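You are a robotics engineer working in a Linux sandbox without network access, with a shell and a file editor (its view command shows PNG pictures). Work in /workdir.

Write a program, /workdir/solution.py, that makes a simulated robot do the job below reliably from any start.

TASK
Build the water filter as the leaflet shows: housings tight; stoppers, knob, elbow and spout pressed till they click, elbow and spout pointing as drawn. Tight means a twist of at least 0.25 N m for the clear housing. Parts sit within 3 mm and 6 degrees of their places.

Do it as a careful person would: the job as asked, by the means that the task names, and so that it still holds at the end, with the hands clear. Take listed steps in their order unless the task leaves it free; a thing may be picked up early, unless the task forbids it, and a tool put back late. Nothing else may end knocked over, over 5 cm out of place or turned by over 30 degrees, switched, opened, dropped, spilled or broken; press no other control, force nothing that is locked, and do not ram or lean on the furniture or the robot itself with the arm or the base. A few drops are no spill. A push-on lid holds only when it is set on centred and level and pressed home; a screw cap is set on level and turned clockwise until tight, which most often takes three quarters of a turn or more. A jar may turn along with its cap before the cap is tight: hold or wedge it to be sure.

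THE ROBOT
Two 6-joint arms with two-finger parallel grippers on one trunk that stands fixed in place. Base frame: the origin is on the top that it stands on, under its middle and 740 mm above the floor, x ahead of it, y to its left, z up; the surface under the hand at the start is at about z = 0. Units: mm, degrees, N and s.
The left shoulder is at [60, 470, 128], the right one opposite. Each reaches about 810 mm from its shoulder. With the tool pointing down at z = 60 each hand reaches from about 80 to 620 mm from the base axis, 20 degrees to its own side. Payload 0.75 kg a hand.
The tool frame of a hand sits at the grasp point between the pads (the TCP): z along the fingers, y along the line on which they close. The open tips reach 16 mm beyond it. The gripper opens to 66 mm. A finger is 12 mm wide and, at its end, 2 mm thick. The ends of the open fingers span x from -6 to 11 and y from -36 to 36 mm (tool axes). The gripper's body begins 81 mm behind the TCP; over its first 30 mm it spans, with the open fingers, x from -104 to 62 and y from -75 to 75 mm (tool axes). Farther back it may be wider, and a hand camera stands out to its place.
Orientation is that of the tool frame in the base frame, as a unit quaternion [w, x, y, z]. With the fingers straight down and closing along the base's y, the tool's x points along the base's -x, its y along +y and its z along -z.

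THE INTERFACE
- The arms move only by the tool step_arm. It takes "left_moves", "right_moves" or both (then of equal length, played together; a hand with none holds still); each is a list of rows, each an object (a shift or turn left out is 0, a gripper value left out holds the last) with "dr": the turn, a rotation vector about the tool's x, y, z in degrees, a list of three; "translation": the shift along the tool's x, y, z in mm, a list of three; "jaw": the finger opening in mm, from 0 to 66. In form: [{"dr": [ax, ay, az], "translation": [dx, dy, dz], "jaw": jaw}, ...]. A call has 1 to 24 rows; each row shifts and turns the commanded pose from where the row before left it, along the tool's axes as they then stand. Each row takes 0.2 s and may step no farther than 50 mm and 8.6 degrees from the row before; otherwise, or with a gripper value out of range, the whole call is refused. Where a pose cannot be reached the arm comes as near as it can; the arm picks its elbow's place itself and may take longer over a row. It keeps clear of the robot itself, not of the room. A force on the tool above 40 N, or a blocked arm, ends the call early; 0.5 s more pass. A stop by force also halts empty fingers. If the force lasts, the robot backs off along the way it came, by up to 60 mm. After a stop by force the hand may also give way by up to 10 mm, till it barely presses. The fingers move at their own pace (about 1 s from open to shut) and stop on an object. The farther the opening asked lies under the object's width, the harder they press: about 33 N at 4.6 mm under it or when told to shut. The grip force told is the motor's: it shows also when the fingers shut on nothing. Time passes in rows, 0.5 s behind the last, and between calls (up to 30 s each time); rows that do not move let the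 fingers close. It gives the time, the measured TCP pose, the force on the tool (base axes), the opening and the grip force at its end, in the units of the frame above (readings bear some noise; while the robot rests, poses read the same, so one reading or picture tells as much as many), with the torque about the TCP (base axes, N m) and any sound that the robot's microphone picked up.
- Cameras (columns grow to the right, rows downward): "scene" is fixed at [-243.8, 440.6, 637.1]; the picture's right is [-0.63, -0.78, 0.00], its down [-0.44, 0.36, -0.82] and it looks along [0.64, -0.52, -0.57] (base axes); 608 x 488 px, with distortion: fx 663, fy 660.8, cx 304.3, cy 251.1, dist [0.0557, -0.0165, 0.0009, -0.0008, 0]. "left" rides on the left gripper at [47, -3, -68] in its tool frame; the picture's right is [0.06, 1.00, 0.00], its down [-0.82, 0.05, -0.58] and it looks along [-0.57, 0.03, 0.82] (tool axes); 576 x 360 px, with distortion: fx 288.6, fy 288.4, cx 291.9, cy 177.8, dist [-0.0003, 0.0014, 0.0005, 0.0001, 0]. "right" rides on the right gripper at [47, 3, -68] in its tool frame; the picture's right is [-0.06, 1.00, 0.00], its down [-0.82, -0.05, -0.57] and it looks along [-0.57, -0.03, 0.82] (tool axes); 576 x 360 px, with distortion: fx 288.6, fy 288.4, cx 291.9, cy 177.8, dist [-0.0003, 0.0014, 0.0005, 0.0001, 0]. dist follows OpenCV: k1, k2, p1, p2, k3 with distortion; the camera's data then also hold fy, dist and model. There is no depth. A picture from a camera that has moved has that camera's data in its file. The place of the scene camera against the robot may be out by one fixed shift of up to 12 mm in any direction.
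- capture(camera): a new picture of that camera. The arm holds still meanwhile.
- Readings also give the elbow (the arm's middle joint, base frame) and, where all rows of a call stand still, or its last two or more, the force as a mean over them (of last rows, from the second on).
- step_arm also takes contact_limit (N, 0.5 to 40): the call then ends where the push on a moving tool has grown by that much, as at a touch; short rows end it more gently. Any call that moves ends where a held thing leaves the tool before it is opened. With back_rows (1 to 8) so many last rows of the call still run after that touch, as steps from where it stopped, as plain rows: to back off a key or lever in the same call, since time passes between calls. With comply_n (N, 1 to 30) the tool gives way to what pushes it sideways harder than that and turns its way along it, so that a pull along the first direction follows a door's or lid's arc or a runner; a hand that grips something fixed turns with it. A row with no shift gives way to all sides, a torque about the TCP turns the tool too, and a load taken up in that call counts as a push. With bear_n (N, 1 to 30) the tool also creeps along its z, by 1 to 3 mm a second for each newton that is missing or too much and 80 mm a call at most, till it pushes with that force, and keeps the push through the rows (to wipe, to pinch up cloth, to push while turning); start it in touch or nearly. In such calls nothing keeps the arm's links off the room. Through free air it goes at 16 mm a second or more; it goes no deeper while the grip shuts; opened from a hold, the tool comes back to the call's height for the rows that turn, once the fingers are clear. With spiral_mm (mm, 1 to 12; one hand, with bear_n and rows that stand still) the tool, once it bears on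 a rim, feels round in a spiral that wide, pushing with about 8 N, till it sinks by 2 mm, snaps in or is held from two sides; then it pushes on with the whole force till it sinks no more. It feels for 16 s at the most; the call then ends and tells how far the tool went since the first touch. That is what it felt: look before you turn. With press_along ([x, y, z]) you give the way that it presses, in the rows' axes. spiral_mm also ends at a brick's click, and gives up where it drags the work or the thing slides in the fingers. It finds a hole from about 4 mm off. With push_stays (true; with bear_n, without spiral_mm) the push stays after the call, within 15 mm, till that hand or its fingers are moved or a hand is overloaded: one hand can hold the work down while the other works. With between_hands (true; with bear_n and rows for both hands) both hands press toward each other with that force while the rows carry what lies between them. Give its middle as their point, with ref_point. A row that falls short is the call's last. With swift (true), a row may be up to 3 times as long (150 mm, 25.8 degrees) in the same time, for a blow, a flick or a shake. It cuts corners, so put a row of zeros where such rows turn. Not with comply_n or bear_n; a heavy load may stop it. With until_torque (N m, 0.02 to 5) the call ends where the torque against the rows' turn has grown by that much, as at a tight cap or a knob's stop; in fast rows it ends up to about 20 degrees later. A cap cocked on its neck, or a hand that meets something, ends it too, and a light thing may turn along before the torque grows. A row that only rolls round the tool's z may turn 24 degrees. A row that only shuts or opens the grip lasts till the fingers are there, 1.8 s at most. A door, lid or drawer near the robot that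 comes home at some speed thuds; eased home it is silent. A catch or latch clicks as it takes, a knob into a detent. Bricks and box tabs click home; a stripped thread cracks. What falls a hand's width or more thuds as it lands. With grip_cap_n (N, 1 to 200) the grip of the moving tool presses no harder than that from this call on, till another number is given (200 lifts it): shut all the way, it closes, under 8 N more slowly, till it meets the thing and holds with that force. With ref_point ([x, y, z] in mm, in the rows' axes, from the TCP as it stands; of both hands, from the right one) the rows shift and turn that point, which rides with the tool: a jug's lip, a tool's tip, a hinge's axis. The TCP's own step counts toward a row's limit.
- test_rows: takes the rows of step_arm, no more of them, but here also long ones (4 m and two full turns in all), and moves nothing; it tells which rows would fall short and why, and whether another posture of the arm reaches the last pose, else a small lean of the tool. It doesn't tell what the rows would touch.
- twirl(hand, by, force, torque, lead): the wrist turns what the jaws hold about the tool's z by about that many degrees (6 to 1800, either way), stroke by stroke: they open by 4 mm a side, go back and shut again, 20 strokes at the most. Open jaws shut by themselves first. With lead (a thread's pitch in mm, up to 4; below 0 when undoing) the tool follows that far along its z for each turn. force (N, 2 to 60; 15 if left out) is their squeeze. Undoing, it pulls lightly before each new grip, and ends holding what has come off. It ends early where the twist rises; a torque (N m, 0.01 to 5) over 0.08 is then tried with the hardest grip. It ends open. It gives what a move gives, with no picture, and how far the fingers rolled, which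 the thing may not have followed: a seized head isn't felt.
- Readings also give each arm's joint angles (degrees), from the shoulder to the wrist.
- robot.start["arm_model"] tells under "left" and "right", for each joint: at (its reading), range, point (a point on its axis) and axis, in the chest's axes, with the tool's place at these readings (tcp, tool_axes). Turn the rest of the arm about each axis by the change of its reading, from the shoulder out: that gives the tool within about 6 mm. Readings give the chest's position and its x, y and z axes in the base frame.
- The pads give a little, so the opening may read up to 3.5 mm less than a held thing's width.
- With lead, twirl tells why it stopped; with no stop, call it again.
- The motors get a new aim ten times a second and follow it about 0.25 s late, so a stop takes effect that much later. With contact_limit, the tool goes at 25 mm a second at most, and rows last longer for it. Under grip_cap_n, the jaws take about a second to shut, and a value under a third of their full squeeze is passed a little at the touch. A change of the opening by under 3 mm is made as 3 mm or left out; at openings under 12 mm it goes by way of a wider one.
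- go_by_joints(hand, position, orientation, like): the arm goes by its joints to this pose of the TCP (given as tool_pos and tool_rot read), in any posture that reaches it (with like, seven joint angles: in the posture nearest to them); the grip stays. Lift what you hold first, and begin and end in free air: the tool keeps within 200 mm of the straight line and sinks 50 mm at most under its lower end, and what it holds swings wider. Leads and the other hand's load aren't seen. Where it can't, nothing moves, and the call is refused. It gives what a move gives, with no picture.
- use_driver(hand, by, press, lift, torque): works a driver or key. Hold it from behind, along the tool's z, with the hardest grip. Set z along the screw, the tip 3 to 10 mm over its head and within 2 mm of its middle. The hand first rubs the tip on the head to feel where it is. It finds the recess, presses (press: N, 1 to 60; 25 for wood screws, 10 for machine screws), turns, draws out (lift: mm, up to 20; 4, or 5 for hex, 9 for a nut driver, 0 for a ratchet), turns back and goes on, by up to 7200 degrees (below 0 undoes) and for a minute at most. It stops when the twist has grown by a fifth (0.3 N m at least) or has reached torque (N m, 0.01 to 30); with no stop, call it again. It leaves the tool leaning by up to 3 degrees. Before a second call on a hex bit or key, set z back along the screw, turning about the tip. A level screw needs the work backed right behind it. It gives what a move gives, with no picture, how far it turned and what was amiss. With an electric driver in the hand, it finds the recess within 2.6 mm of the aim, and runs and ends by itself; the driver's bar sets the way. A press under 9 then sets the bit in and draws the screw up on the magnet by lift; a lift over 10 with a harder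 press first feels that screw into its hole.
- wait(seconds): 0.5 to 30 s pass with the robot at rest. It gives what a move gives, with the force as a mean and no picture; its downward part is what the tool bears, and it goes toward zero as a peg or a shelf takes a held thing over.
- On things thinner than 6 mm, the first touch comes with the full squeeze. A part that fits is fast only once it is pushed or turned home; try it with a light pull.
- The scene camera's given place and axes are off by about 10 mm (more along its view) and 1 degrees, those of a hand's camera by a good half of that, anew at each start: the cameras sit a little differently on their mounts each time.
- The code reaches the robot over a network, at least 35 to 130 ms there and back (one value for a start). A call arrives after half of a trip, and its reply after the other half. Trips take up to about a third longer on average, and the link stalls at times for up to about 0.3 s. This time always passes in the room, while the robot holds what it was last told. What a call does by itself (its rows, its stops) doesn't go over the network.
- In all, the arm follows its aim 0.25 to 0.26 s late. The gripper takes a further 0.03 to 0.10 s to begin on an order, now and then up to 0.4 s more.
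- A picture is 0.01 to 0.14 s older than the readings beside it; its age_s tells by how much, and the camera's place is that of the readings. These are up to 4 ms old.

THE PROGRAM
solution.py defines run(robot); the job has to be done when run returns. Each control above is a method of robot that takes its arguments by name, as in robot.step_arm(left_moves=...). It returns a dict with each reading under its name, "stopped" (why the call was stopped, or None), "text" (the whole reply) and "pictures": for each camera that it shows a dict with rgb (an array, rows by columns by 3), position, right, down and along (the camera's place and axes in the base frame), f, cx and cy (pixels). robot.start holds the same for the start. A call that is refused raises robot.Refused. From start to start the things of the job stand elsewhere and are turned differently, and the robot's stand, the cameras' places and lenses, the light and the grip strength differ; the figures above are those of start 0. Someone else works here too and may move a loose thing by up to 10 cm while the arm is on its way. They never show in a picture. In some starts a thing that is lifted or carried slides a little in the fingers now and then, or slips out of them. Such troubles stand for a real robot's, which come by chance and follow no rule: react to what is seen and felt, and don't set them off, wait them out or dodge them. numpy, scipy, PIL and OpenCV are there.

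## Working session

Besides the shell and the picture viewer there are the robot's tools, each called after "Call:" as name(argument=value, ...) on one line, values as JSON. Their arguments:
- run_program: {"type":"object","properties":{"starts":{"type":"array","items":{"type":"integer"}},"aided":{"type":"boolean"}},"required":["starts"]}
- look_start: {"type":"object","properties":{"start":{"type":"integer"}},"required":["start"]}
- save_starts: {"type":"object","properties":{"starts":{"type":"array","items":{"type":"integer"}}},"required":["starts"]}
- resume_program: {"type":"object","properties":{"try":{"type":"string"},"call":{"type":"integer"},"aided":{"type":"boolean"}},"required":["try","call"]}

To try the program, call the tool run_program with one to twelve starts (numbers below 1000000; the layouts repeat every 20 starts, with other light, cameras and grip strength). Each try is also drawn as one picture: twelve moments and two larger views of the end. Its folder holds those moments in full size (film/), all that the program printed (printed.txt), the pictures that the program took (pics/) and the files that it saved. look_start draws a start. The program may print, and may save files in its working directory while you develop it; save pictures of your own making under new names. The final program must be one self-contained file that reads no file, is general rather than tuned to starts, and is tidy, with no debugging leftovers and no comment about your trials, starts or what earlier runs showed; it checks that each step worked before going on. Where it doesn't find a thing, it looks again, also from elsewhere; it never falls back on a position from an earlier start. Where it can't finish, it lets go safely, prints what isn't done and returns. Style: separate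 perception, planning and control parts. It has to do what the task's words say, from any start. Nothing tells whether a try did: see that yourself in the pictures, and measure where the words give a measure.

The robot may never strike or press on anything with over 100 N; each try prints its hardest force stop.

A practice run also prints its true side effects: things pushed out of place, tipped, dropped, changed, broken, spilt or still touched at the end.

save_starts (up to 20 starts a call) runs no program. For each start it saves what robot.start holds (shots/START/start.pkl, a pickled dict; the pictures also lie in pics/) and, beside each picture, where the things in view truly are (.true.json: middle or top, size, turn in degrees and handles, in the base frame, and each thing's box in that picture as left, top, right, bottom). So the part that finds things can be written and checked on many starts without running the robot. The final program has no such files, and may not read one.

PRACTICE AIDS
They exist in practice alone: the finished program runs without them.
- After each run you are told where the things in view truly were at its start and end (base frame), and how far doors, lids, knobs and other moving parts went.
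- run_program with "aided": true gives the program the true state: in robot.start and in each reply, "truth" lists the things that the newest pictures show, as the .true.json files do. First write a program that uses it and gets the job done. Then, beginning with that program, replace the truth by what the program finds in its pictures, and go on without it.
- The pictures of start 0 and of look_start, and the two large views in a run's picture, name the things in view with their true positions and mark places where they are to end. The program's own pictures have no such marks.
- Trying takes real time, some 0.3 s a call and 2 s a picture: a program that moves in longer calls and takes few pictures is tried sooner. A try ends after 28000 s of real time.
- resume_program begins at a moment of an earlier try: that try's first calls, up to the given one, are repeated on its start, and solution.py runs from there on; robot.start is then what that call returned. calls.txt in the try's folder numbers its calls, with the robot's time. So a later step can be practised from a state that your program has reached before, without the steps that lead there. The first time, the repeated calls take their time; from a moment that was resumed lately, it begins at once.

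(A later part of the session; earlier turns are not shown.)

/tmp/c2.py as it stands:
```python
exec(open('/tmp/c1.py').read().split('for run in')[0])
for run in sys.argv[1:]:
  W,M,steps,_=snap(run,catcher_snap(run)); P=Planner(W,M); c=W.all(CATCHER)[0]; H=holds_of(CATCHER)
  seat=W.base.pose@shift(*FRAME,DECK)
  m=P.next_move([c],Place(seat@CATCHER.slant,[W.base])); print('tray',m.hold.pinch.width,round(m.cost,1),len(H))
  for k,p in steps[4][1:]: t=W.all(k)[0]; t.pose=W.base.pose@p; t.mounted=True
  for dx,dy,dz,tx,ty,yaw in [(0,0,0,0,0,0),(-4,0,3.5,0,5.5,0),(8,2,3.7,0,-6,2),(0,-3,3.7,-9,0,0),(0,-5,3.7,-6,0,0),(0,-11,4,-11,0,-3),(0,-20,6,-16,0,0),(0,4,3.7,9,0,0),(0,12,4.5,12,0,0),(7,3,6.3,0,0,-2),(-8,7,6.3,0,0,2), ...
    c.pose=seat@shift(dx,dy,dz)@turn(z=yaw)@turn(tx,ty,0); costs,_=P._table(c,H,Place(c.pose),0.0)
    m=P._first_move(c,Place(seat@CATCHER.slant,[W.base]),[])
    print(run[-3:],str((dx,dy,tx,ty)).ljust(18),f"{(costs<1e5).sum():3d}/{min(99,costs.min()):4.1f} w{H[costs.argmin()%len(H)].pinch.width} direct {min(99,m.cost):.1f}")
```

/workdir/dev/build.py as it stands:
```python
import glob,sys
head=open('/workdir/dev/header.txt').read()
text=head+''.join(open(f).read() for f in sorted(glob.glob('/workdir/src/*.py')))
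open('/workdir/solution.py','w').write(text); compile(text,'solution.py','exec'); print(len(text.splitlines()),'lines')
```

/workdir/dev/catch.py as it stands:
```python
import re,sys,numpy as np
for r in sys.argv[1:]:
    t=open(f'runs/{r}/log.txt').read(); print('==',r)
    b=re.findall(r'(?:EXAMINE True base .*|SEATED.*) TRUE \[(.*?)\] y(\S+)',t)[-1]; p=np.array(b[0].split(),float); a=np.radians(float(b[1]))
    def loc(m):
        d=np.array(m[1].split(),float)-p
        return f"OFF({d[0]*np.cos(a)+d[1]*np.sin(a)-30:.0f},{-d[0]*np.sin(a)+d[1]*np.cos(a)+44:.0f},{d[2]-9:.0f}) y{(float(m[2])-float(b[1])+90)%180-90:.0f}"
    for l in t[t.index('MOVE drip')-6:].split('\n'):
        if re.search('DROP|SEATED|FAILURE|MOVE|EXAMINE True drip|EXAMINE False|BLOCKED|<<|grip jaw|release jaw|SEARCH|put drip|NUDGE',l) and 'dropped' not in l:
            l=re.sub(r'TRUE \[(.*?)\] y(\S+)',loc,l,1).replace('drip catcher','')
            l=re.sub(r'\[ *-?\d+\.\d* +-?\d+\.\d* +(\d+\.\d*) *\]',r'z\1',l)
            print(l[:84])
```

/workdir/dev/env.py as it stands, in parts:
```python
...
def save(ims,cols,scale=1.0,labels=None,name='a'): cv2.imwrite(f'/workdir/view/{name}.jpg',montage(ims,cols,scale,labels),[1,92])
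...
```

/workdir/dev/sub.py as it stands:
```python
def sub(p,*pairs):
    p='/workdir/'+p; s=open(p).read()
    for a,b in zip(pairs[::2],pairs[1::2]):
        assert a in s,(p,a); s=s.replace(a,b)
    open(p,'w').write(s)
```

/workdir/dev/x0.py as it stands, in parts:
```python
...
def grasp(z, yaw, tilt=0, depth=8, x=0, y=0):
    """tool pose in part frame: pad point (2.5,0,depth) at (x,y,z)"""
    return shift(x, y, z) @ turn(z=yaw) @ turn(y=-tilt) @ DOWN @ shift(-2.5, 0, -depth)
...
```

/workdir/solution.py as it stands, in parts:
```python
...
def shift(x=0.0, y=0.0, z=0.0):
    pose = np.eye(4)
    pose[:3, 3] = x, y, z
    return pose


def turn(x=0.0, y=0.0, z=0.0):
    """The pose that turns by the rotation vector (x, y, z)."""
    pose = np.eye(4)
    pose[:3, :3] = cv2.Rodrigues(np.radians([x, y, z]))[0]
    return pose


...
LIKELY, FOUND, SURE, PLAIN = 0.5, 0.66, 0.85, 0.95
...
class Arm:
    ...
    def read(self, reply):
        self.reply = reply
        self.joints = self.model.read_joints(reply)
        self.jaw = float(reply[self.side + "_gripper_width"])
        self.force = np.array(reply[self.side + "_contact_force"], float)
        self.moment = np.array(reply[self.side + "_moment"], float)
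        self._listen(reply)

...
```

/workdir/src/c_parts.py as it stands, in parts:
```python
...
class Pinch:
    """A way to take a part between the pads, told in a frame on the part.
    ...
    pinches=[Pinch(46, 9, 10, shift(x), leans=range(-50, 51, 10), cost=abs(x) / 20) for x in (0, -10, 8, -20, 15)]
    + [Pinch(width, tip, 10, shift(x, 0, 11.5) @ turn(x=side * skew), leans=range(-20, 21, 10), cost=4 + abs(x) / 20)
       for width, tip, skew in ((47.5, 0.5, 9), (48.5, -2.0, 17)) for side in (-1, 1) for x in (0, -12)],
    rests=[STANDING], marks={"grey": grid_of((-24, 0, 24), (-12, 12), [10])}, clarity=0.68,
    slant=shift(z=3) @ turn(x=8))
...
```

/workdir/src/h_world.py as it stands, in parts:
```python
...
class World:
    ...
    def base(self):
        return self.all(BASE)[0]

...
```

```bash
cd /workdir && python3 - <<'E'
exec(open('/workdir/dev/sub.py').read())
sub('src/c_parts.py', '''    + [Pinch(width, tip, 10, shift(x, 0, 11.5) @ turn(x=side * skew), leans=range(-20, 21, 10), cost=4 + abs(x) / 20)
       for width, tip, skew in ((47.5, 0.5, 9), (48.5, -2.0, 17)) for side in (-1, 1) for x in (0, -12)],
''', '''    + [Pinch(width, tip, 10, shift(x, 0, 11.5) @ turn(x=side * skew), leans=range(-20, 21, 10), cost=cost - x / 20)
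       for width, tip, skew, cost in ((47.5, 0.5, 9, 4.0), (48.4, -2.0, 17, 5.0), (48.4, -2.0, 21, 7.0))
       for side in (-1, 1) for x in (0, -12)],
''')
E
python3 /tmp/c2.py 067_start384 | sed -n '1p;$p'; cp dev/stub.py solution.py; cp dev/exp_catcher.py dev/exp.py; sed -i 's/loc,l,1)/loc,l,count=1)/' dev/catch.py
```

```text
tray 46 10.1 115
384 (5, -1, -11, 0)      5/ 9.0 w48.4 direct 99.0
```

Call:
run_program(starts=[421,424,426,428], aided=true)

```text
start 421: the program ran to its end; ended at 1363 s after 649 calls; force stops 0; side effects: none; picture: runs/071_start421/film.png
truly, at the start (base frame, mm): filter base middle [269.0, -112.0, 33.0], turned 153.0 degrees; seal ring middle [259.0, 275.0, 14.0], turned -90.0 degrees; sediment cartridge middle [435.0, 106.0, 49.0], turned -90.0 degrees; seal ring middle [258.0, 191.0, 14.0], turned -90.0 degrees; carbon cartridge middle [436.0, 274.0, 49.0], turned -90.0 degrees; seal ring middle [258.0, 107.0, 14.0], turned -90.0 degrees; ceramic cartridge middle [435.0, 190.0, 49.0], turned -90.0 degrees; drip catcher middle [258.0, -471.0, 14.0], turned -170.0 degrees; green stopper middle [356.0, 275.0, 13.0], turned -90.0 degrees; clear housing middle [443.0, -363.0, 72.0], turned -90.0 degrees; green stopper middle [375.0, 224.0, 13.0], turned 143.0 degrees; clear housing middle [443.0, -447.0, 72.0], turned -90.0 degrees; green stopper middle [341.0, 146.0, 13.0], turned 38.0 degrees; clear housing middle [442.0, -531.0, 72.0], turned -90.0 degrees; inlet elbow middle [379.0, -332.0, 14.0], turned -55.0 degrees; valve knob middle [294.0, -376.0, 13.0], turned -105.0 degrees
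truly, at the end (base frame, mm): filter base middle [268.0, -111.0, 33.0], turned 153.0 degrees; seal ring middle [168.0, -97.0, 34.0], turned 63.0 degrees; sediment cartridge middle [435.0, 106.0, 49.0], turned -90.0 degrees; seal ring middle [252.0, -142.0, 35.0], turned 46.0 degrees; carbon cartridge middle [436.0, 274.0, 49.0], turned -90.0 degrees; seal ring middle [336.0, -185.0, 35.0], turned 122.0 degrees; ceramic cartridge middle [435.0, 190.0, 49.0], turned -90.0 degrees; drip catcher middle [263.0, -58.0, 42.0], turned 153.0 degrees; green stopper middle [356.0, 275.0, 13.0], turned -90.0 degrees; clear housing middle [337.0, -185.0, 105.0], turned 178.0 degrees; green stopper middle [375.0, 224.0, 13.0], turned 143.0 degrees; clear housing middle [168.0, -97.0, 105.0], turned 103.0 degrees; green stopper middle [404.0, 168.0, 13.0], turned 35.0 degrees; clear housing middle [253.0, -141.0, 105.0], turned 147.0 degrees; inlet elbow middle [379.0, -332.0, 14.0], turned -55.0 degrees; valve knob middle [294.0, -376.0, 13.0], turned -105.0 degrees

start 424: the program ran to its end; ended at 1530 s after 746 calls; force stops 0; side effects: none; picture: runs/071_start424/film.png
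truly, at the start (base frame, mm): filter base middle [280.0, -127.0, 33.0], turned -116.0 degrees; seal ring middle [266.0, 274.0, 14.0], turned -90.0 degrees; sediment cartridge middle [443.0, 106.0, 49.0], turned -90.0 degrees; seal ring middle [266.0, 190.0, 14.0], turned -90.0 degrees; carbon cartridge middle [443.0, 274.0, 49.0], turned -90.0 degrees; seal ring middle [266.0, 106.0, 14.0], turned -90.0 degrees; ceramic cartridge middle [443.0, 190.0, 49.0], turned -90.0 degrees; drip catcher middle [287.0, -487.0, 14.0], turned -26.0 degrees; green stopper middle [363.0, 274.0, 13.0], turned -90.0 degrees; clear housing middle [446.0, -366.0, 72.0], turned -90.0 degrees; green stopper middle [322.0, 82.0, 13.0], turned 47.0 degrees; clear housing middle [446.0, -450.0, 72.0], turned -90.0 degrees; green stopper middle [387.0, 205.0, 13.0], turned 63.0 degrees; clear housing middle [446.0, -534.0, 72.0], turned -90.0 degrees; inlet elbow middle [369.0, -401.0, 12.0], turned -49.0 degrees; valve knob middle [294.0, -397.0, 13.0], turned 153.0 degrees
truly, at the end (base frame, mm): filter base middle [278.0, -127.0, 33.0], turned -117.0 degrees; seal ring middle [267.0, -227.0, 35.0], turned 92.0 degrees; sediment cartridge middle [443.0, 106.0, 49.0], turned -90.0 degrees; seal ring middle [352.0, -57.0, 35.0], turned 61.0 degrees; carbon cartridge middle [443.0, 274.0, 49.0], turned -90.0 degrees; seal ring middle [308.0, -143.0, 35.0], turned 106.0 degrees; ceramic cartridge middle [443.0, 190.0, 49.0], turned -90.0 degrees; drip catcher middle [225.0, -134.0, 42.0], turned -118.0 degrees; green stopper middle [363.0, 274.0, 13.0], turned -90.0 degrees; clear housing middle [351.0, -57.0, 105.0], turned 120.0 degrees; green stopper middle [322.0, 82.0, 13.0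], turned 47.0 degrees; clear housing middle [266.0, -227.0, 105.0], turned -46.0 degrees; green stopper middle [387.0, 205.0, 13.0], turned 63.0 degrees; clear housing middle [309.0, -142.0, 105.0], turned -106.0 degrees; inlet elbow middle [369.0, -401.0, 12.0], turned -49.0 degrees; valve knob middle [294.0, -397.0, 13.0], turned 153.0 degrees

start 426: the program ran to its end; ended at 1532 s after 717 calls; force stops 0; side effects: none; picture: runs/071_start426/film.png
truly, at the start (base frame, mm): filter base middle [282.0, -28.0, 33.0], turned 7.0 degrees; seal ring middle [266.0, 374.0, 14.0], turned -90.0 degrees; sediment cartridge middle [443.0, 206.0, 49.0], turned -90.0 degrees; seal ring middle [266.0, 290.0, 14.0], turned -90.0 degrees; carbon cartridge middle [443.0, 374.0, 49.0], turned -90.0 degrees; seal ring middle [266.0, 206.0, 14.0], turned -90.0 degrees; ceramic cartridge middle [443.0, 290.0, 49.0], turned -90.0 degrees; drip catcher middle [285.0, -413.0, 14.0], turned 144.0 degrees; green stopper middle [363.0, 374.0, 13.0], turned -90.0 degrees; clear housing middle [446.0, -266.0, 72.0], turned -90.0 degrees; green stopper middle [363.0, 290.0, 13.0], turned -90.0 degrees; clear housing middle [446.0, -350.0, 72.0], turned -90.0 degrees; green stopper middle [384.0, 225.0, 13.0], turned -143.0 degrees; clear housing middle [446.0, -434.0, 72.0], turned -90.0 degrees; inlet elbow middle [327.0, -292.0, 12.0], turned -114.0 degrees; valve knob middle [298.0, -249.0, 13.0], turned -155.0 degrees
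truly, at the end (base frame, mm): filter base middle [281.0, -29.0, 33.0], turned 6.0 degrees; seal ring middle [372.0, 14.0, 35.0], turned 96.0 degrees; sediment cartridge middle [443.0, 206.0, 49.0], turned -90.0 degrees; seal ring middle [183.0, -5.0, 34.0], turned 51.0 degrees; carbon cartridge middle [443.0, 374.0, 49.0], turned -90.0 degrees; seal ring middle [278.0, 5.0, 34.0], turned 96.0 degrees; ceramic cartridge middle [443.0, 290.0, 49.0], turned -90.0 degrees; drip catcher middle [315.0, -70.0, 42.0], turned 6.0 degrees; green stopper middle [363.0, 374.0, 13.0], turned -90.0 degrees; clear housing middle [278.0, 5.0, 105.0], turned -76.0 degrees; green stopper middle [363.0, 290.0, 13.0], turned -90.0 degrees; clear housing middle [183.0, -5.0, 105.0], turned 152.0 degrees; green stopper middle [384.0, 225.0, 13.0], turned -143.0 degrees; clear housing middle [372.0, 15.0, 105.0], turned 152.0 degrees; inlet elbow middle [327.0, -292.0, 12.0], turned -113.0 degrees; spout middle [360.0, -394.0, 80.0], turned -90.0 degrees

start 428: the program ran to its end; ended at 1603 s after 826 calls; force stops 0; side effects: none; picture: runs/071_start428/film.png
truly, at the start (base frame, mm): filter base middle [320.0, -92.0, 33.0], turned 96.0 degrees; seal ring middle [316.0, 324.0, 14.0], turned -90.0 degrees; sediment cartridge middle [493.0, 156.0, 49.0], turned -90.0 degrees; seal ring middle [316.0, 240.0, 14.0], turned -90.0 degrees; carbon cartridge middle [493.0, 324.0, 49.0], turned -90.0 degrees; seal ring middle [316.0, 156.0, 14.0], turned -90.0 degrees; ceramic cartridge middle [493.0, 240.0, 49.0], turned -90.0 degrees; drip catcher middle [321.0, -421.0, 14.0], turned 69.0 degrees; green stopper middle [413.0, 324.0, 13.0], turned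 -90.0 degrees; clear housing middle [496.0, -316.0, 72.0], turned -90.0 degrees; green stopper middle [429.0, 273.0, 13.0], turned -175.0 degrees; clear housing middle [496.0, -400.0, 72.0], turned -90.0 degrees; green stopper middle [414.0, 119.0, 13.0], turned 113.0 degrees; clear housing middle [496.0, -484.0, 72.0], turned -90.0 degrees; inlet elbow middle [419.0, -305.0, 12.0], turned 77.0 degrees; valve knob middle [374.0, -305.0, 13.0], turned 161.0 degrees
truly, at the end (base frame, mm): filter base middle [321.0, -90.0, 33.0], turned 95.0 degrees; seal ring middle [279.0, 1.0, 35.0], turned 20.0 degrees; sediment cartridge middle [493.0, 156.0, 49.0], turned -90.0 degrees; carbon cartridge middle [493.0, 324.0, 49.0], turned -90.0 degrees; ceramic cartridge middle [493.0, 240.0, 49.0], turned -90.0 degrees; drip catcher middle [363.0, -56.0, 42.0], turned 96.0 degrees; green stopper middle [413.0, 324.0, 13.0], turned -90.0 degrees; clear housing middle [279.0, 1.0, 105.0], turned -45.0 degrees; green stopper middle [429.0, 273.0, 13.0], turned -175.0 degrees; clear housing middle [287.0, -93.0, 105.0], turned 135.0 degrees; green stopper middle [414.0, 119.0, 13.0], turned 113.0 degrees; clear housing middle [296.0, -188.0, 105.0], turned -165.0 degrees; inlet elbow middle [419.0, -305.0, 12.0], turned 77.0 degrees; valve knob middle [374.0, -305.0, 13.0], turned 161.0 degrees; spout middle [410.0, -444.0, 80.0], turned -90.0 degrees; parts tray middle [398.0, -400.0, 12.0], turned -90.0 degrees
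```

```bash
cd /workdir; python3 dev/catch.py 071_start421 071_start424 071_start426 071_start428 | grep -E "==|SEATED|FAILURE|EXAMINE|BLOCKED|<<" | sed 's/ TRUE.*//'; : > dev/exp.py; python3 dev/build.py; cp solution.py dev/fallback071.py; awk 'length>120' solution.py | wc -l; python3 -m py_compile solution.py && echo ok
```

```text
== 071_start421
[396] EXAMINE True  z45.7 y-26 t4 OFF(3,-0,4) y0 t6
[427] SEATED 0 OFF(-0,1,0) y0 t0
[457] EXAMINE True  z46.4 y-26 t7 OFF(-5,-1,4) y1 t6
[467] << stopped in row 1 (left hand): the held thing left the tool; the commanded p
[468] FAILURE Lost('the  is not where it was') ['_bring', 'put', 'travel', 'follow',
[481] EXAMINE True  z42.1 y-27 t0 OFF(-1,-0,0) y0 t0
[488] SEATED 1 OFF(-1,-0,0) y0 t0
[524] EXAMINE True  z45.9 y-28 t6 OFF(5,-1,4) y-2 t6
[552] SEATED 2 OFF(-1,-1,0) y0 t0
[586] EXAMINE True  z42.2 y-28 t0 OFF(-1,-0,0) y-1 t0
[586] SEATED 3 OFF(-1,-0,0) y-1 t0
[619] EXAMINE True  z45.5 y-26 t5 OFF(3,-1,4) y1 t6
[647] SEATED 4 OFF(-1,-1,0) y0 t0
== 071_start424
[408] EXAMINE True  z46.7 y-118 t9 OFF(1,-1,4) y-1 t10
[457] SEATED 0 OFF(1,1,0) y1 t0
[490] EXAMINE True  z46.6 y-117 t10 OFF(0,-2,4) y1 t10
[545] SEATED 1 OFF(-0,3,0) y1 t0
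[581] EXAMINE True  z46.4 y-117 t9 OFF(0,-2,4) y1 t10
[635] SEATED 2 OFF(1,1,0) y0 t0
[666] EXAMINE True  z47.2 y-117 t7 OFF(-7,1,4) y0 t6
[688] SEATED 3 OFF(-1,0,0) y1 t0
[718] EXAMINE True  z48.5 y-123 t8 OFF(-6,2,5) y-5 t7
[743] SEATED 4 OFF(0,-0,0) y-1 t0
== 071_start426
[439] EXAMINE True  z46.1 y-171 t5 OFF(6,2,4) y3 t6
[465] SEATED 0 OFF(1,2,0) y1 t0
[492] EXAMINE True  z49.5 y-172 t1 OFF(-6,-4,7) y2 t0
[518] SEATED 1 OFF(1,2,0) y0 t0
[548] EXAMINE True  z48.9 y-179 t2 OFF(-7,8,7) y-5 t0
[573] SEATED 2 OFF(1,2,0) y1 t0
[582] FAILURE Failure('the fingers have missed the  or caught something with it') ['
[597] EXAMINE True  z42.3 y-174 t0 OFF(1,1,0) y1 t0
[631] EXAMINE True  z45.6 y-176 t7 OFF(1,5,4) y-1 t10
[654] SEATED 3 OFF(-0,-0,0) y0 t0
[689] EXAMINE True  z49. y-174 t1 OFF(-5,8,7) y0 t0
[715] SEATED 4 OFF(-0,-0,0) y0 t0
== 071_start428
[391] EXAMINE True  z49.3 y-79 t1 OFF(-8,-6,7) y6 t0
[445] SEATED 0 OFF(0,1,0) y0 t0
[477] EXAMINE True  z42.1 y-85 t0 OFF(-1,1,0) y1 t0
[477] SEATED 1 OFF(-1,1,0) y1 t0
[516] EXAMINE True  z10. y-150 t0 OFF(-22,188,-32) y-64 t0
[558] EXAMINE True  z45.7 y-86 t10 OFF(1,-5,4) y0 t10
[612]   lower BLOCKED z5.8 f z5.7
[627] SEATED 2 OFF(0,-1,0) y0 t0
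[690] EXAMINE True  z49.6 y-88 t0 OFF(9,-8,7) y-3 t0
[742] SEATED 3 OFF(0,0,0) y0 t0
[802] EXAMINE True  z49.4 y-86 t1 OFF(-6,-9,7) y-1 t0
[825] SEATED 4 OFF(0,-1,0) y1 t0
2708 lines
0
ok
```

Call:
run_program(starts=[510,511,512,513,514,515,516,517,518,519], aided=false)

```text
start 510: the program ran to its end; ended at 1591 s after 917 calls; force stops 0; side effects: none; picture: runs/072_start510/film.png
truly, at the start (base frame, mm): filter base middle [345.0, -45.0, 33.0], turned 150.0 degrees; seal ring middle [301.0, 395.0, 14.0], turned -88.0 degrees; sediment cartridge middle [484.0, 233.0, 49.0], turned -88.0 degrees; seal ring middle [304.0, 311.0, 14.0], turned -88.0 degrees; carbon cartridge middle [478.0, 401.0, 49.0], turned -88.0 degrees; seal ring middle [307.0, 228.0, 14.0], turned -88.0 degrees; ceramic cartridge middle [481.0, 317.0, 49.0], turned -88.0 degrees; drip catcher middle [329.0, -247.0, 14.0], turned -2.0 degrees; green stopper middle [398.0, 399.0, 13.0], turned -88.0 degrees; clear housing middle [496.0, -266.0, 72.0], turned -90.0 degrees; green stopper middle [373.0, 269.0, 13.0], turned 8.0 degrees; clear housing middle [496.0, -350.0, 72.0], turned -90.0 degrees; green stopper middle [416.0, 266.0, 13.0], turned -22.0 degrees; clear housing middle [496.0, -434.0, 72.0], turned -90.0 degrees; inlet elbow middle [434.0, -281.0, 12.0], turned 6.0 degrees; valve knob middle [368.0, -386.0, 13.0], turned 167.0 degrees
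truly, at the end (base frame, mm): filter base middle [345.0, -45.0, 33.0], turned 150.0 degrees; seal ring middle [247.0, -25.0, 35.0], turned 17.0 degrees; sediment cartridge middle [410.0, -122.0, 94.0], turned 136.0 degrees; seal ring middle [328.0, -75.0, 35.0], turned 64.0 degrees; carbon cartridge middle [328.0, -74.0, 94.0], turned -133.0 degrees; seal ring middle [410.0, -121.0, 34.0], turned 78.0 degrees; ceramic cartridge middle [246.0, -26.0, 94.0], turned -133.0 degrees; drip catcher middle [341.0, 9.0, 42.0], turned -30.0 degrees; clear housing middle [328.0, -74.0, 105.0], turned -81.0 degrees; clear housing middle [246.0, -26.0, 105.0], turned -7.0 degrees; clear housing middle [410.0, -122.0, 105.0], turned -170.0 degrees; inlet elbow middle [476.0, -71.0, 52.0], turned 149.0 degrees; valve knob middle [412.0, -33.0, 46.0], turned -17.0 degrees; spout middle [302.0, 32.0, 110.0], turned 150.0 degrees; parts tray middle [397.0, -350.0, 12.0], turned -90.0 degrees; parts tray middle [386.0, 314.0, 6.0], turned -88.0 degrees

start 511: the program ran to its end; ended at 1377 s after 815 calls; force stops 0; side effects: none; picture: runs/072_start511/film.png
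truly, at the start (base frame, mm): filter base middle [293.0, 7.0, 33.0], turned 26.0 degrees; seal ring middle [266.0, 374.0, 14.0], turned -90.0 degrees; sediment cartridge middle [443.0, 206.0, 49.0], turned -90.0 degrees; seal ring middle [266.0, 290.0, 14.0], turned -90.0 degrees; carbon cartridge middle [443.0, 374.0, 49.0], turned -90.0 degrees; seal ring middle [266.0, 206.0, 14.0], turned -90.0 degrees; ceramic cartridge middle [443.0, 290.0, 49.0], turned -90.0 degrees; drip catcher middle [263.0, -390.0, 14.0], turned -90.0 degrees; green stopper middle [363.0, 374.0, 13.0], turned -90.0 degrees; clear housing middle [446.0, -266.0, 72.0], turned -90.0 degrees; green stopper middle [334.0, 327.0, 13.0], turned 64.0 degrees; clear housing middle [446.0, -350.0, 72.0], turned -90.0 degrees; green stopper middle [331.0, 231.0, 13.0], turned -13.0 degrees; clear housing middle [446.0, -434.0, 72.0], turned -90.0 degrees; inlet elbow middle [353.0, -245.0, 12.0], turned 6.0 degrees; valve knob middle [298.0, -312.0, 13.0], turned 121.0 degrees
truly, at the end (base frame, mm): filter base middle [290.0, 6.0, 33.0], turned 25.0 degrees; sediment cartridge middle [189.0, -4.0, 94.0], turned -124.0 degrees; seal ring middle [361.0, 78.0, 35.0], turned 2.0 degrees; carbon cartridge middle [275.0, 37.0, 94.0], turned 131.0 degrees; ceramic cartridge middle [361.0, 77.0, 94.0], turned 116.0 degrees; drip catcher middle [336.0, -22.0, 42.0], turned -155.0 degrees; clear housing middle [189.0, -4.0, 105.0], turned 66.0 degrees; green stopper middle [275.0, 37.0, 140.0], turned 165.0 degrees; clear housing middle [275.0, 36.0, 105.0], turned 99.0 degrees; clear housing middle [361.0, 77.0, 105.0], turned 51.0 degrees; inlet elbow middle [194.0, -88.0, 52.0], turned 24.0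 degrees; valve knob middle [262.0, -56.0, 46.0], turned -169.0 degrees; spout middle [377.0, -1.0, 110.0], turned 25.0 degrees; parts tray middle [345.0, -350.0, 12.0], turned -91.0 degrees; parts tray middle [348.0, 290.0, 6.0], turned -90.0 degrees; red towel middle [449.0, 640.0, 23.0], its own corners [[488.0, 670.0, 6.0], [494.0, 757.0, 15.0], [461.0, 627.0, 56.0], [371.0, 523.0, 1.0]], 20% lying open

start 512: the program ran to its end; ended at 1475 s after 833 calls; force stops 0; side effects: none; picture: runs/072_start512/film.png
truly, at the start (base frame, mm): filter base middle [294.0, -50.0, 33.0], turned 171.0 degrees; seal ring middle [260.0, 313.0, 14.0], turned -89.0 degrees; sediment cartridge middle [441.0, 149.0, 49.0], turned -89.0 degrees; seal ring middle [262.0, 229.0, 14.0], turned -89.0 degrees; carbon cartridge middle [437.0, 317.0, 49.0], turned -89.0 degrees; seal ring middle [264.0, 145.0, 14.0], turned -89.0 degrees; ceramic cartridge middle [439.0, 233.0, 49.0], turned -89.0 degrees; drip catcher middle [294.0, -450.0, 14.0], turned 178.0 degrees; green stopper middle [357.0, 315.0, 13.0], turned -89.0 degrees; clear housing middle [446.0, -316.0, 72.0], turned -90.0 degrees; green stopper middle [321.0, 131.0, 13.0], turned -132.0 degrees; clear housing middle [446.0, -400.0, 72.0], turned -90.0 degrees; green stopper middle [388.0, 112.0, 13.0], turned -64.0 degrees; clear housing middle [446.0, -484.0, 72.0], turned -90.0 degrees; inlet elbow middle [366.0, -329.0, 12.0], turned 77.0 degrees; valve knob middle [255.0, -384.0, 13.0], turned 126.0 degrees
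truly, at the end (base frame, mm): filter base middle [294.0, -52.0, 33.0], turned 171.0 degrees; seal ring middle [194.0, -69.0, 35.0], turned 64.0 degrees; sediment cartridge middle [382.0, -101.0, 94.0], turned 172.0 degrees; seal ring middle [289.0, -86.0, 35.0], turned 66.0 degrees; carbon cartridge middle [288.0, -85.0, 94.0], turned -144.0 degrees; seal ring middle [382.0, -100.0, 35.0], turned -112.0 degrees; ceramic cartridge middle [195.0, -70.0, 94.0], turned -143.0 degrees; drip catcher middle [271.0, -3.0, 42.0], turned 171.0 degrees; clear housing middle [382.0, -101.0, 105.0], turned 77.0 degrees; clear housing middle [289.0, -85.0, 105.0], turned 48.0 degrees; clear housing middle [195.0, -70.0, 105.0], turned 122.0 degrees; inlet elbow middle [426.0, -29.0, 52.0], turned 170.0 degrees; valve knob middle [353.0, -17.0, 46.0], turned -154.0 degrees; spout middle [226.0, 5.0, 110.0], turned 172.0 degrees; parts tray middle [347.0, -399.0, 12.0], turned -90.0 degrees; red towel middle [448.0, 591.0, 23.0], its own corners [[488.0, 620.0, 6.0], [494.0, 708.0, 15.0], [461.0, 577.0, 56.0], [370.0, 473.0, 1.0]], 20% lying open

start 513: the program ran to its end; ended at 1517 s after 909 calls; force stops 0; side effects: none; picture: runs/072_start513/film.png
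truly, at the start (base frame, mm): filter base middle [355.0, -145.0, 33.0], turned 173.0 degrees; seal ring middle [299.0, 319.0, 14.0], turned -87.0 degrees; sediment cartridge middle [485.0, 161.0, 49.0], turned -87.0 degrees; seal ring middle [303.0, 236.0, 14.0], turned -87.0 degrees; carbon cartridge middle [475.0, 329.0, 49.0], turned -87.0 degrees; seal ring middle [308.0, 152.0, 14.0], turned -87.0 degrees; ceramic cartridge middle [480.0, 245.0, 49.0], turned -87.0 degrees; drip catcher middle [313.0, -440.0, 14.0], turned -90.0 degrees; green stopper middle [395.0, 325.0, 13.0], turned -87.0 degrees; clear housing middle [496.0, -316.0, 72.0], turned -90.0 degrees; green stopper middle [421.0, 208.0, 13.0], turned 97.0 degrees; clear housing middle [496.0, -400.0, 72.0], turned -90.0 degrees; green stopper middle [395.0, 125.0, 13.0], turned 91.0 degrees; clear housing middle [496.0, -484.0, 72.0], turned -90.0 degrees; inlet elbow middle [353.0, -369.0, 12.0], turned 39.0 degrees; valve knob middle [416.0, -315.0, 13.0], turned 120.0 degrees
truly, at the end (base frame, mm): filter base middle [355.0, -146.0, 33.0], turned 172.0 degrees; seal ring middle [256.0, -168.0, 35.0], turned -5.0 degrees; sediment cartridge middle [444.0, -193.0, 94.0], turned 160.0 degrees; seal ring middle [350.0, -181.0, 35.0], turned -170.0 degrees; carbon cartridge middle [350.0, -180.0, 94.0], turned -33.0 degrees; seal ring middle [443.0, -192.0, 35.0], turned -109.0 degrees; ceramic cartridge middle [256.0, -167.0, 94.0], turned -28.0 degrees; drip catcher middle [330.0, -98.0, 42.0], turned -7.0 degrees; clear housing middle [256.0, -167.0, 105.0], turned 79.0 degrees; green stopper middle [256.0, -167.0, 140.0], turned -165.0 degrees; clear housing middle [350.0, -180.0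, 105.0], turned 21.0 degrees; clear housing middle [444.0, -193.0, 105.0], turned -177.0 degrees; inlet elbow middle [486.0, -120.0, 52.0], turned 172.0 degrees; valve knob middle [412.0, -110.0, 46.0], turned -158.0 degrees; spout middle [285.0, -92.0, 110.0], turned 172.0 degrees; parts tray middle [394.0, -400.0, 12.0], turned -89.0 degrees

start 514: the program ran to its end; ended at 1598 s after 988 calls; force stops 0; side effects: none; picture: runs/072_start514/film.png
truly, at the start (base frame, mm): filter base middle [344.0, -196.0, 33.0], turned 91.0 degrees; seal ring middle [316.0, 224.0, 14.0], turned -90.0 degrees; sediment cartridge middle [493.0, 56.0, 49.0], turned -90.0 degrees; seal ring middle [316.0, 140.0, 14.0], turned -90.0 degrees; carbon cartridge middle [493.0, 224.0, 49.0], turned -90.0 degrees; seal ring middle [316.0, 56.0, 14.0], turned -90.0 degrees; ceramic cartridge middle [493.0, 140.0, 49.0], turned -90.0 degrees; drip catcher middle [330.0, -562.0, 14.0], turned 127.0 degrees; green stopper middle [413.0, 224.0, 13.0], turned -90.0 degrees; clear housing middle [496.0, -416.0, 72.0], turned -90.0 degrees; green stopper middle [379.0, 95.0, 13.0], turned 102.0 degrees; clear housing middle [496.0, -500.0, 72.0], turned -90.0 degrees; green stopper middle [446.0, 101.0, 13.0], turned -100.0 degrees; clear housing middle [496.0, -584.0, 72.0], turned -90.0 degrees; inlet elbow middle [301.0, -400.0, 12.0], turned 70.0 degrees; valve knob middle [336.0, -456.0, 13.0], turned -84.0 degrees
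truly, at the end (base frame, mm): filter base middle [344.0, -195.0, 33.0], turned 91.0 degrees; seal ring middle [308.0, -101.0, 35.0], turned 76.0 degrees; sediment cartridge middle [311.0, -290.0, 94.0], turned 76.0 degrees; seal ring middle [310.0, -196.0, 35.0], turned 106.0 degrees; carbon cartridge middle [310.0, -195.0, 94.0], turned -44.0 degrees; seal ring middle [311.0, -291.0, 35.0], turned 91.0 degrees; ceramic cartridge middle [308.0, -100.0, 94.0], turned -119.0 degrees; drip catcher middle [387.0, -164.0, 42.0], turned 90.0 degrees; clear housing middle [311.0, -290.0, 105.0], turned 132.0 degrees; green stopper middle [311.0, -290.0, 140.0], turned -44.0 degrees; clear housing middle [310.0, -195.0, 105.0], turned 133.0 degrees; clear housing middle [308.0, -100.0, 105.0], turned -123.0 degrees; inlet elbow middle [390.0, -321.0, 52.0], turned 91.0 degrees; valve knob middle [388.0, -246.0, 46.0], turned 157.0 degrees; spout middle [388.0, -118.0, 110.0], turned 92.0 degrees; parts tray middle [397.0, -498.0, 12.0], turned -90.0 degrees

start 515: the program ran to its end; ended at 1432 s after 825 calls; force stops 0; side effects: none; picture: runs/072_start515/film.png
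truly, at the start (base frame, mm): filter base middle [288.0, -87.0, 33.0], turned -176.0 degrees; seal ring middle [266.0, 324.0, 14.0], turned -90.0 degrees; sediment cartridge middle [443.0, 156.0, 49.0], turned -90.0 degrees; seal ring middle [266.0, 240.0, 14.0], turned -90.0 degrees; carbon cartridge middle [443.0, 324.0, 49.0], turned -90.0 degrees; seal ring middle [266.0, 156.0, 14.0], turned -90.0 degrees; ceramic cartridge middle [443.0, 240.0, 49.0], turned -90.0 degrees; drip catcher middle [257.0, -443.0, 14.0], turned -87.0 degrees; green stopper middle [363.0, 324.0, 13.0], turned -90.0 degrees; clear housing middle [433.0, -309.0, 72.0], turned -87.0 degrees; green stopper middle [361.0, 190.0, 13.0], turned -138.0 degrees; clear housing middle [438.0, -393.0, 72.0], turned -87.0 degrees; green stopper middle [349.0, 119.0, 13.0], turned -105.0 degrees; clear housing middle [442.0, -477.0, 72.0], turned -87.0 degrees; inlet elbow middle [301.0, -313.0, 12.0], turned 126.0 degrees; valve knob middle [372.0, -288.0, 13.0], turned 148.0 degrees
truly, at the end (base frame, mm): filter base middle [289.0, -88.0, 33.0], turned -176.0 degrees; seal ring middle [195.0, -127.0, 35.0], turned 65.0 degrees; sediment cartridge middle [385.0, -115.0, 94.0], turned 169.0 degrees; seal ring middle [290.0, -121.0, 35.0], turned 45.0 degrees; carbon cartridge middle [291.0, -122.0, 94.0], turned -146.0 degrees; seal ring middle [386.0, -114.0, 34.0], turned 79.0 degrees; ceramic cartridge middle [196.0, -128.0, 94.0], turned -135.0 degrees; drip catcher middle [256.0, -45.0, 42.0], turned 4.0 degrees; clear housing middle [386.0, -115.0, 105.0], turned 77.0 degrees; clear housing middle [291.0, -121.0, 105.0], turned -177.0 degrees; clear housing middle [196.0, -128.0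, 105.0], turned -162.0 degrees; inlet elbow middle [412.0, -35.0, 52.0], turned -176.0 degrees; valve knob middle [338.0, -40.0, 46.0], turned 166.0 degrees; spout middle [210.0, -49.0, 110.0], turned -177.0 degrees; parts tray middle [337.0, -399.0, 12.0], turned -87.0 degrees; red towel middle [448.0, 591.0, 23.0], its own corners [[488.0, 620.0, 6.0], [494.0, 708.0, 15.0], [461.0, 577.0, 56.0], [370.0, 473.0, 1.0]], 20% lying open

start 516: the program ran to its end; ended at 1514 s after 935 calls; force stops 0; side effects: none; picture: runs/072_start516/film.png
truly, at the start (base frame, mm): filter base middle [322.0, -82.0, 33.0], turned 156.0 degrees; seal ring middle [299.0, 317.0, 14.0], turned -87.0 degrees; sediment cartridge middle [485.0, 158.0, 49.0], turned -87.0 degrees; seal ring middle [304.0, 233.0, 14.0], turned -87.0 degrees; carbon cartridge middle [476.0, 326.0, 49.0], turned -87.0 degrees; seal ring middle [308.0, 149.0, 14.0], turned -87.0 degrees; ceramic cartridge middle [480.0, 242.0, 49.0], turned -87.0 degrees; drip catcher middle [313.0, -440.0, 14.0], turned -90.0 degrees; green stopper middle [396.0, 322.0, 13.0], turned -87.0 degrees; clear housing middle [496.0, -316.0, 72.0], turned -90.0 degrees; green stopper middle [431.0, 259.0, 13.0], turned -67.0 degrees; clear housing middle [496.0, -400.0, 72.0], turned -90.0 degrees; green stopper middle [411.0, 197.0, 13.0], turned -71.0 degrees; clear housing middle [496.0, -484.0, 72.0], turned -90.0 degrees; inlet elbow middle [380.0, -318.0, 12.0], turned -179.0 degrees; valve knob middle [305.0, -304.0, 13.0], turned 83.0 degrees
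truly, at the end (base frame, mm): filter base middle [321.0, -85.0, 33.0], turned 155.0 degrees; seal ring middle [221.0, -75.0, 35.0], turned 82.0 degrees; sediment cartridge middle [392.0, -156.0, 94.0], turned 170.0 degrees; seal ring middle [306.0, -116.0, 35.0], turned 51.0 degrees; carbon cartridge middle [307.0, -116.0, 94.0], turned -144.0 degrees; seal ring middle [392.0, -157.0, 35.0], turned -98.0 degrees; ceramic cartridge middle [220.0, -75.0, 94.0], turned -157.0 degrees; drip catcher middle [313.0, -32.0, 42.0], turned -25.0 degrees; clear housing middle [220.0, -75.0, 105.0], turned 78.0 degrees; green stopper middle [220.0, -75.0, 140.0], turned 132.0 degrees; clear housing middle [306.0, -116.0, 105.0], turned 151.0 degrees; clear housing middle [392.0, -157.0, 105.0], turned -166.0 degrees; inlet elbow middle [454.0, -100.0, 52.0], turned 154.0 degrees; valve knob middle [387.0, -68.0, 46.0], turned 86.0 degrees; spout middle [271.0, -13.0, 110.0], turned 154.0 degrees; parts tray middle [397.0, -399.0, 12.0], turned -90.0 degrees

start 517: the program ran to its end; ended at 1415 s after 850 calls; force stops 0; side effects: none; picture: runs/072_start517/film.png
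truly, at the start (base frame, mm): filter base middle [272.0, -12.0, 33.0], turned 0.0 degrees; seal ring middle [263.0, 371.0, 14.0], turned -92.0 degrees; sediment cartridge middle [433.0, 196.0, 49.0], turned -92.0 degrees; seal ring middle [259.0, 287.0, 14.0], turned -92.0 degrees; carbon cartridge middle [439.0, 364.0, 49.0], turned -92.0 degrees; seal ring middle [256.0, 203.0, 14.0], turned -92.0 degrees; ceramic cartridge middle [436.0, 280.0, 49.0], turned -92.0 degrees; drip catcher middle [292.0, -350.0, 14.0], turned 111.0 degrees; green stopper middle [359.0, 367.0, 13.0], turned -92.0 degrees; clear housing middle [446.0, -266.0, 72.0], turned -90.0 degrees; green stopper middle [383.0, 221.0, 13.0], turned -90.0 degrees; clear housing middle [446.0, -350.0, 72.0], turned -90.0 degrees; green stopper middle [326.0, 218.0, 13.0], turned -72.0 degrees; clear housing middle [446.0, -434.0, 72.0], turned -90.0 degrees; inlet elbow middle [386.0, -246.0, 12.0], turned -120.0 degrees; valve knob middle [264.0, -239.0, 13.0], turned 42.0 degrees
truly, at the end (base frame, mm): filter base middle [271.0, -12.0, 33.0], turned 1.0 degrees; seal ring middle [366.0, 23.0, 35.0], turned 88.0 degrees; sediment cartridge middle [176.0, 21.0, 94.0], turned -122.0 degrees; seal ring middle [176.0, 20.0, 35.0], turned 38.0 degrees; carbon cartridge middle [271.0, 22.0, 94.0], turned 43.0 degrees; seal ring middle [271.0, 21.0, 35.0], turned 28.0 degrees; ceramic cartridge middle [366.0, 23.0, 94.0], turned -122.0 degrees; drip catcher middle [301.0, -57.0, 42.0], turned 1.0 degrees; clear housing middle [366.0, 23.0, 105.0], turned -64.0 degrees; clear housing middle [271.0, 22.0, 105.0], turned -168.0 degrees; clear housing middle [176.0, 21.0, 105.0], turned -139.0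 degrees; inlet elbow middle [145.0, -58.0, 52.0], turned 1.0 degrees; valve knob middle [219.0, -57.0, 46.0], turned -123.0 degrees; spout middle [347.0, -56.0, 110.0], turned 1.0 degrees; parts tray middle [348.0, -350.0, 12.0], turned -90.0 degrees; red towel middle [449.0, 640.0, 23.0], its own corners [[488.0, 670.0, 6.0], [494.0, 757.0, 15.0], [461.0, 627.0, 56.0], [371.0, 523.0, 1.0]], 20% lying open

start 518: the program ran to its end; ended at 1511 s after 885 calls; force stops 0; side effects: none; picture: runs/072_start518/film.png
truly, at the start (base frame, mm): filter base middle [368.0, -138.0, 33.0], turned -78.0 degrees; seal ring middle [254.0, 310.0, 14.0], turned -89.0 degrees; sediment cartridge middle [433.0, 145.0, 49.0], turned -89.0 degrees; seal ring middle [255.0, 226.0, 14.0], turned -89.0 degrees; carbon cartridge middle [431.0, 313.0, 49.0], turned -89.0 degrees; seal ring middle [256.0, 142.0, 14.0], turned -89.0 degrees; ceramic cartridge middle [432.0, 229.0, 49.0], turned -89.0 degrees; drip catcher middle [263.0, -490.0, 14.0], turned -90.0 degrees; green stopper middle [351.0, 312.0, 13.0], turned -89.0 degrees; clear housing middle [446.0, -366.0, 72.0], turned -90.0 degrees; green stopper middle [376.0, 217.0, 13.0], turned -94.0 degrees; clear housing middle [446.0, -450.0, 72.0], turned -90.0 degrees; green stopper middle [342.0, 83.0, 9.0], turned 79.0 degrees; clear housing middle [446.0, -534.0, 72.0], turned -90.0 degrees; inlet elbow middle [315.0, -507.0, 12.0], turned -64.0 degrees; valve knob middle [296.0, -379.0, 13.0], turned -81.0 degrees
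truly, at the end (base frame, mm): filter base middle [368.0, -138.0, 33.0], turned -77.0 degrees; seal ring middle [421.0, -223.0, 34.0], turned -78.0 degrees; sediment cartridge middle [381.0, -38.0, 94.0], turned -152.0 degrees; seal ring middle [381.0, -39.0, 35.0], turned 28.0 degrees; carbon cartridge middle [401.0, -131.0, 94.0], turned 13.0 degrees; seal ring middle [402.0, -131.0, 35.0], turned -62.0 degrees; ceramic cartridge middle [422.0, -224.0, 94.0], turned -152.0 degrees; drip catcher middle [331.0, -178.0, 42.0], turned 102.0 degrees; clear housing middle [401.0, -131.0, 105.0], turned -112.0 degrees; clear housing middle [422.0, -224.0, 105.0], turned 172.0 degrees; clear housing middle [381.0, -38.0, 105.0], turned -167.0 degrees; inlet elbow middle [298.0, -24.0, 52.0], turned -78.0 degrees; valve knob middle [314.0, -97.0, 46.0], turned 141.0 degrees; spout middle [342.0, -222.0, 110.0], turned -77.0 degrees; parts tray middle [346.0, -451.0, 12.0], turned -90.0 degrees; red towel middle [449.0, 540.0, 23.0], its own corners [[488.0, 570.0, 6.0], [494.0, 657.0, 15.0], [461.0, 527.0, 56.0], [371.0, 423.0, 1.0]], 20% lying open

start 519: the program ran to its end; ended at 1660 s after 987 calls; force stops 1, the hardest at 40 N; side effects: none; picture: runs/072_start519/film.png
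truly, at the start (base frame, mm): filter base middle [297.0, -82.0, 33.0], turned -165.0 degrees; seal ring middle [266.0, 274.0, 14.0], turned -90.0 degrees; sediment cartridge middle [443.0, 106.0, 49.0], turned -90.0 degrees; seal ring middle [266.0, 190.0, 14.0], turned -90.0 degrees; carbon cartridge middle [443.0, 274.0, 49.0], turned -90.0 degrees; seal ring middle [266.0, 106.0, 14.0], turned -90.0 degrees; ceramic cartridge middle [443.0, 190.0, 49.0], turned -90.0 degrees; drip catcher middle [257.0, -451.0, 14.0], turned 71.0 degrees; green stopper middle [363.0, 274.0, 13.0], turned -90.0 degrees; clear housing middle [446.0, -366.0, 72.0], turned -90.0 degrees; green stopper middle [361.0, 82.0, 13.0], turned -60.0 degrees; clear housing middle [446.0, -450.0, 72.0], turned -90.0 degrees; green stopper middle [320.0, 203.0, 13.0], turned 163.0 degrees; clear housing middle [446.0, -534.0, 72.0], turned -90.0 degrees; inlet elbow middle [398.0, -341.0, 12.0], turned -93.0 degrees; valve knob middle [297.0, -339.0, 13.0], turned 123.0 degrees
truly, at the end (base frame, mm): filter base middle [297.0, -83.0, 33.0], turned -165.0 degrees; seal ring middle [214.0, -141.0, 35.0], turned 61.0 degrees; sediment cartridge middle [397.0, -92.0, 94.0], turned -149.0 degrees; seal ring middle [306.0, -117.0, 35.0], turned 57.0 degrees; carbon cartridge middle [305.0, -116.0, 94.0], turned -120.0 degrees; seal ring middle [398.0, -92.0, 35.0], turned -46.0 degrees; ceramic cartridge middle [214.0, -140.0, 94.0], turned -14.0 degrees; drip catcher middle [257.0, -47.0, 42.0], turned -165.0 degrees; green stopper middle [305.0, -116.0, 140.0], turned 104.0 degrees; clear housing middle [306.0, -116.0, 105.0], turned -64.0 degrees; green stopper middle [397.0, -92.0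, 140.0], turned -15.0 degrees; clear housing middle [214.0, -140.0, 105.0], turned -154.0 degrees; green stopper middle [214.0, -140.0, 140.0], turned -47.0 degrees; clear housing middle [397.0, -92.0, 105.0], turned -139.0 degrees; inlet elbow middle [408.0, -9.0, 52.0], turned -166.0 degrees; valve knob middle [336.0, -27.0, 46.0], turned 170.0 degrees
```

```bash
cd /workdir; cat runs/072_start51?/printed.txt | wc -c; python3 - <<'E'
import glob, json, numpy as np
from PIL import Image, ImageDraw
def last(s,n): return sorted(glob.glob(f'runs/072_start{s}/pics/*.png'),key=lambda p:int(p.split('/')[-1].split('_')[0]))[-n:]
names=last(519,9)+last(511,3)
out=Image.new('RGB',(576*3,360*4))
for i,n in enumerate(names):
    im=Image.open(n).convert('RGB'); ImageDraw.Draw(im).text((5,5),n[9:],fill=(255,255,0)); out.paste(im,(576*(i%3),360*(i//3)))
out.save('view/b.jpg',quality=92)
# base(x,y,yaw); white, black, orange, catcher, knob
D={510:[(345,-45,150),(410,-122),(328,-74),(246,-26),(341,9),(412,-33)],511:[(290,6,25),(189,-4),(275,37),(361,77),(336,-22),(262,-56)],
512:[(294,-52,171),(382,-101),(288,-85),(195,-70),(271,-3),(353,-17)],513:[(355,-146,172),(444,-193),(350,-180),(256,-167),(330,-98),(412,-110)],
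514:[(344,-195,91),(311,-290),(310,-195),(308,-100),(387,-164),(388,-246)],515:[(289,-88,-176),(385,-115),(291,-122),(196,-128),(256,-45),(338,-40)],
516:[(321,-85,155),(392,-156),(307,-116),(220,-75),(313,-32),(387,-68)],517:[(271,-12,1),(176,21),(271,22),(366,23),(301,-57),(219,-57)],
518:[(368,-138,-77),(381,-38),(401,-131),(422,-224),(331,-178),(314,-97)],519:[(297,-83,-165),(397,-92),(305,-116),(214,-140),(257,-47),(336,-27)]}
S=np.array([(-95,35),(0,35),(95,35),(30,-44),(-52,-44)])
for s,d in D.items():
    a=np.radians(d[0][2]); R=np.array([[np.cos(a),-np.sin(a)],[np.sin(a),np.cos(a)]])
    print(s,np.linalg.norm((np.array(d[1:])-d[0][:2])@R-S,axis=1).round(1))
print(sorted(glob.glob('runs/072_start519/film/*')))
E
```

```text
0
510 [0.8 1.4 2.  0.9 0.1]
511 [1.6 0.8 0.9 0.8 0.6]
512 [0.6 1.7 1.7 0.9 0.8]
513 [0.9 0.7 0.4 1.4 0.7]
514 [0.7 1.2 0.9 0.5 0.9]
515 [1.8 1.  1.7 1.2 0.5]
516 [0.9 1.1 1.6 0.7 0.9]
517 [0.7 1.2 1.8 1.7 0.8]
518 [0.5 1.4 2.  1.2 0.6]
519 [0.9 1.3 1.4 1.3 0.2]
['runs/072_start519/film/00_0s.png', 'runs/072_start519/film/01_42s.png', 'runs/072_start519/film/02_113s.png', 'runs/072_start519/film/03_204s.png', 'runs/072_start519/film/04_280s.png', 'runs/072_start519/film/05_389s.png', 'runs/072_start519/film/06_605s.png', 'runs/072_start519/film/07_831s.png', 'runs/072_start519/film/08_1027s.png', 'runs/072_start519/film/09_1200s.png', 'runs/072_start519/film/10_1491s.png', 'runs/072_start519/film/11_1660s.png']
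```

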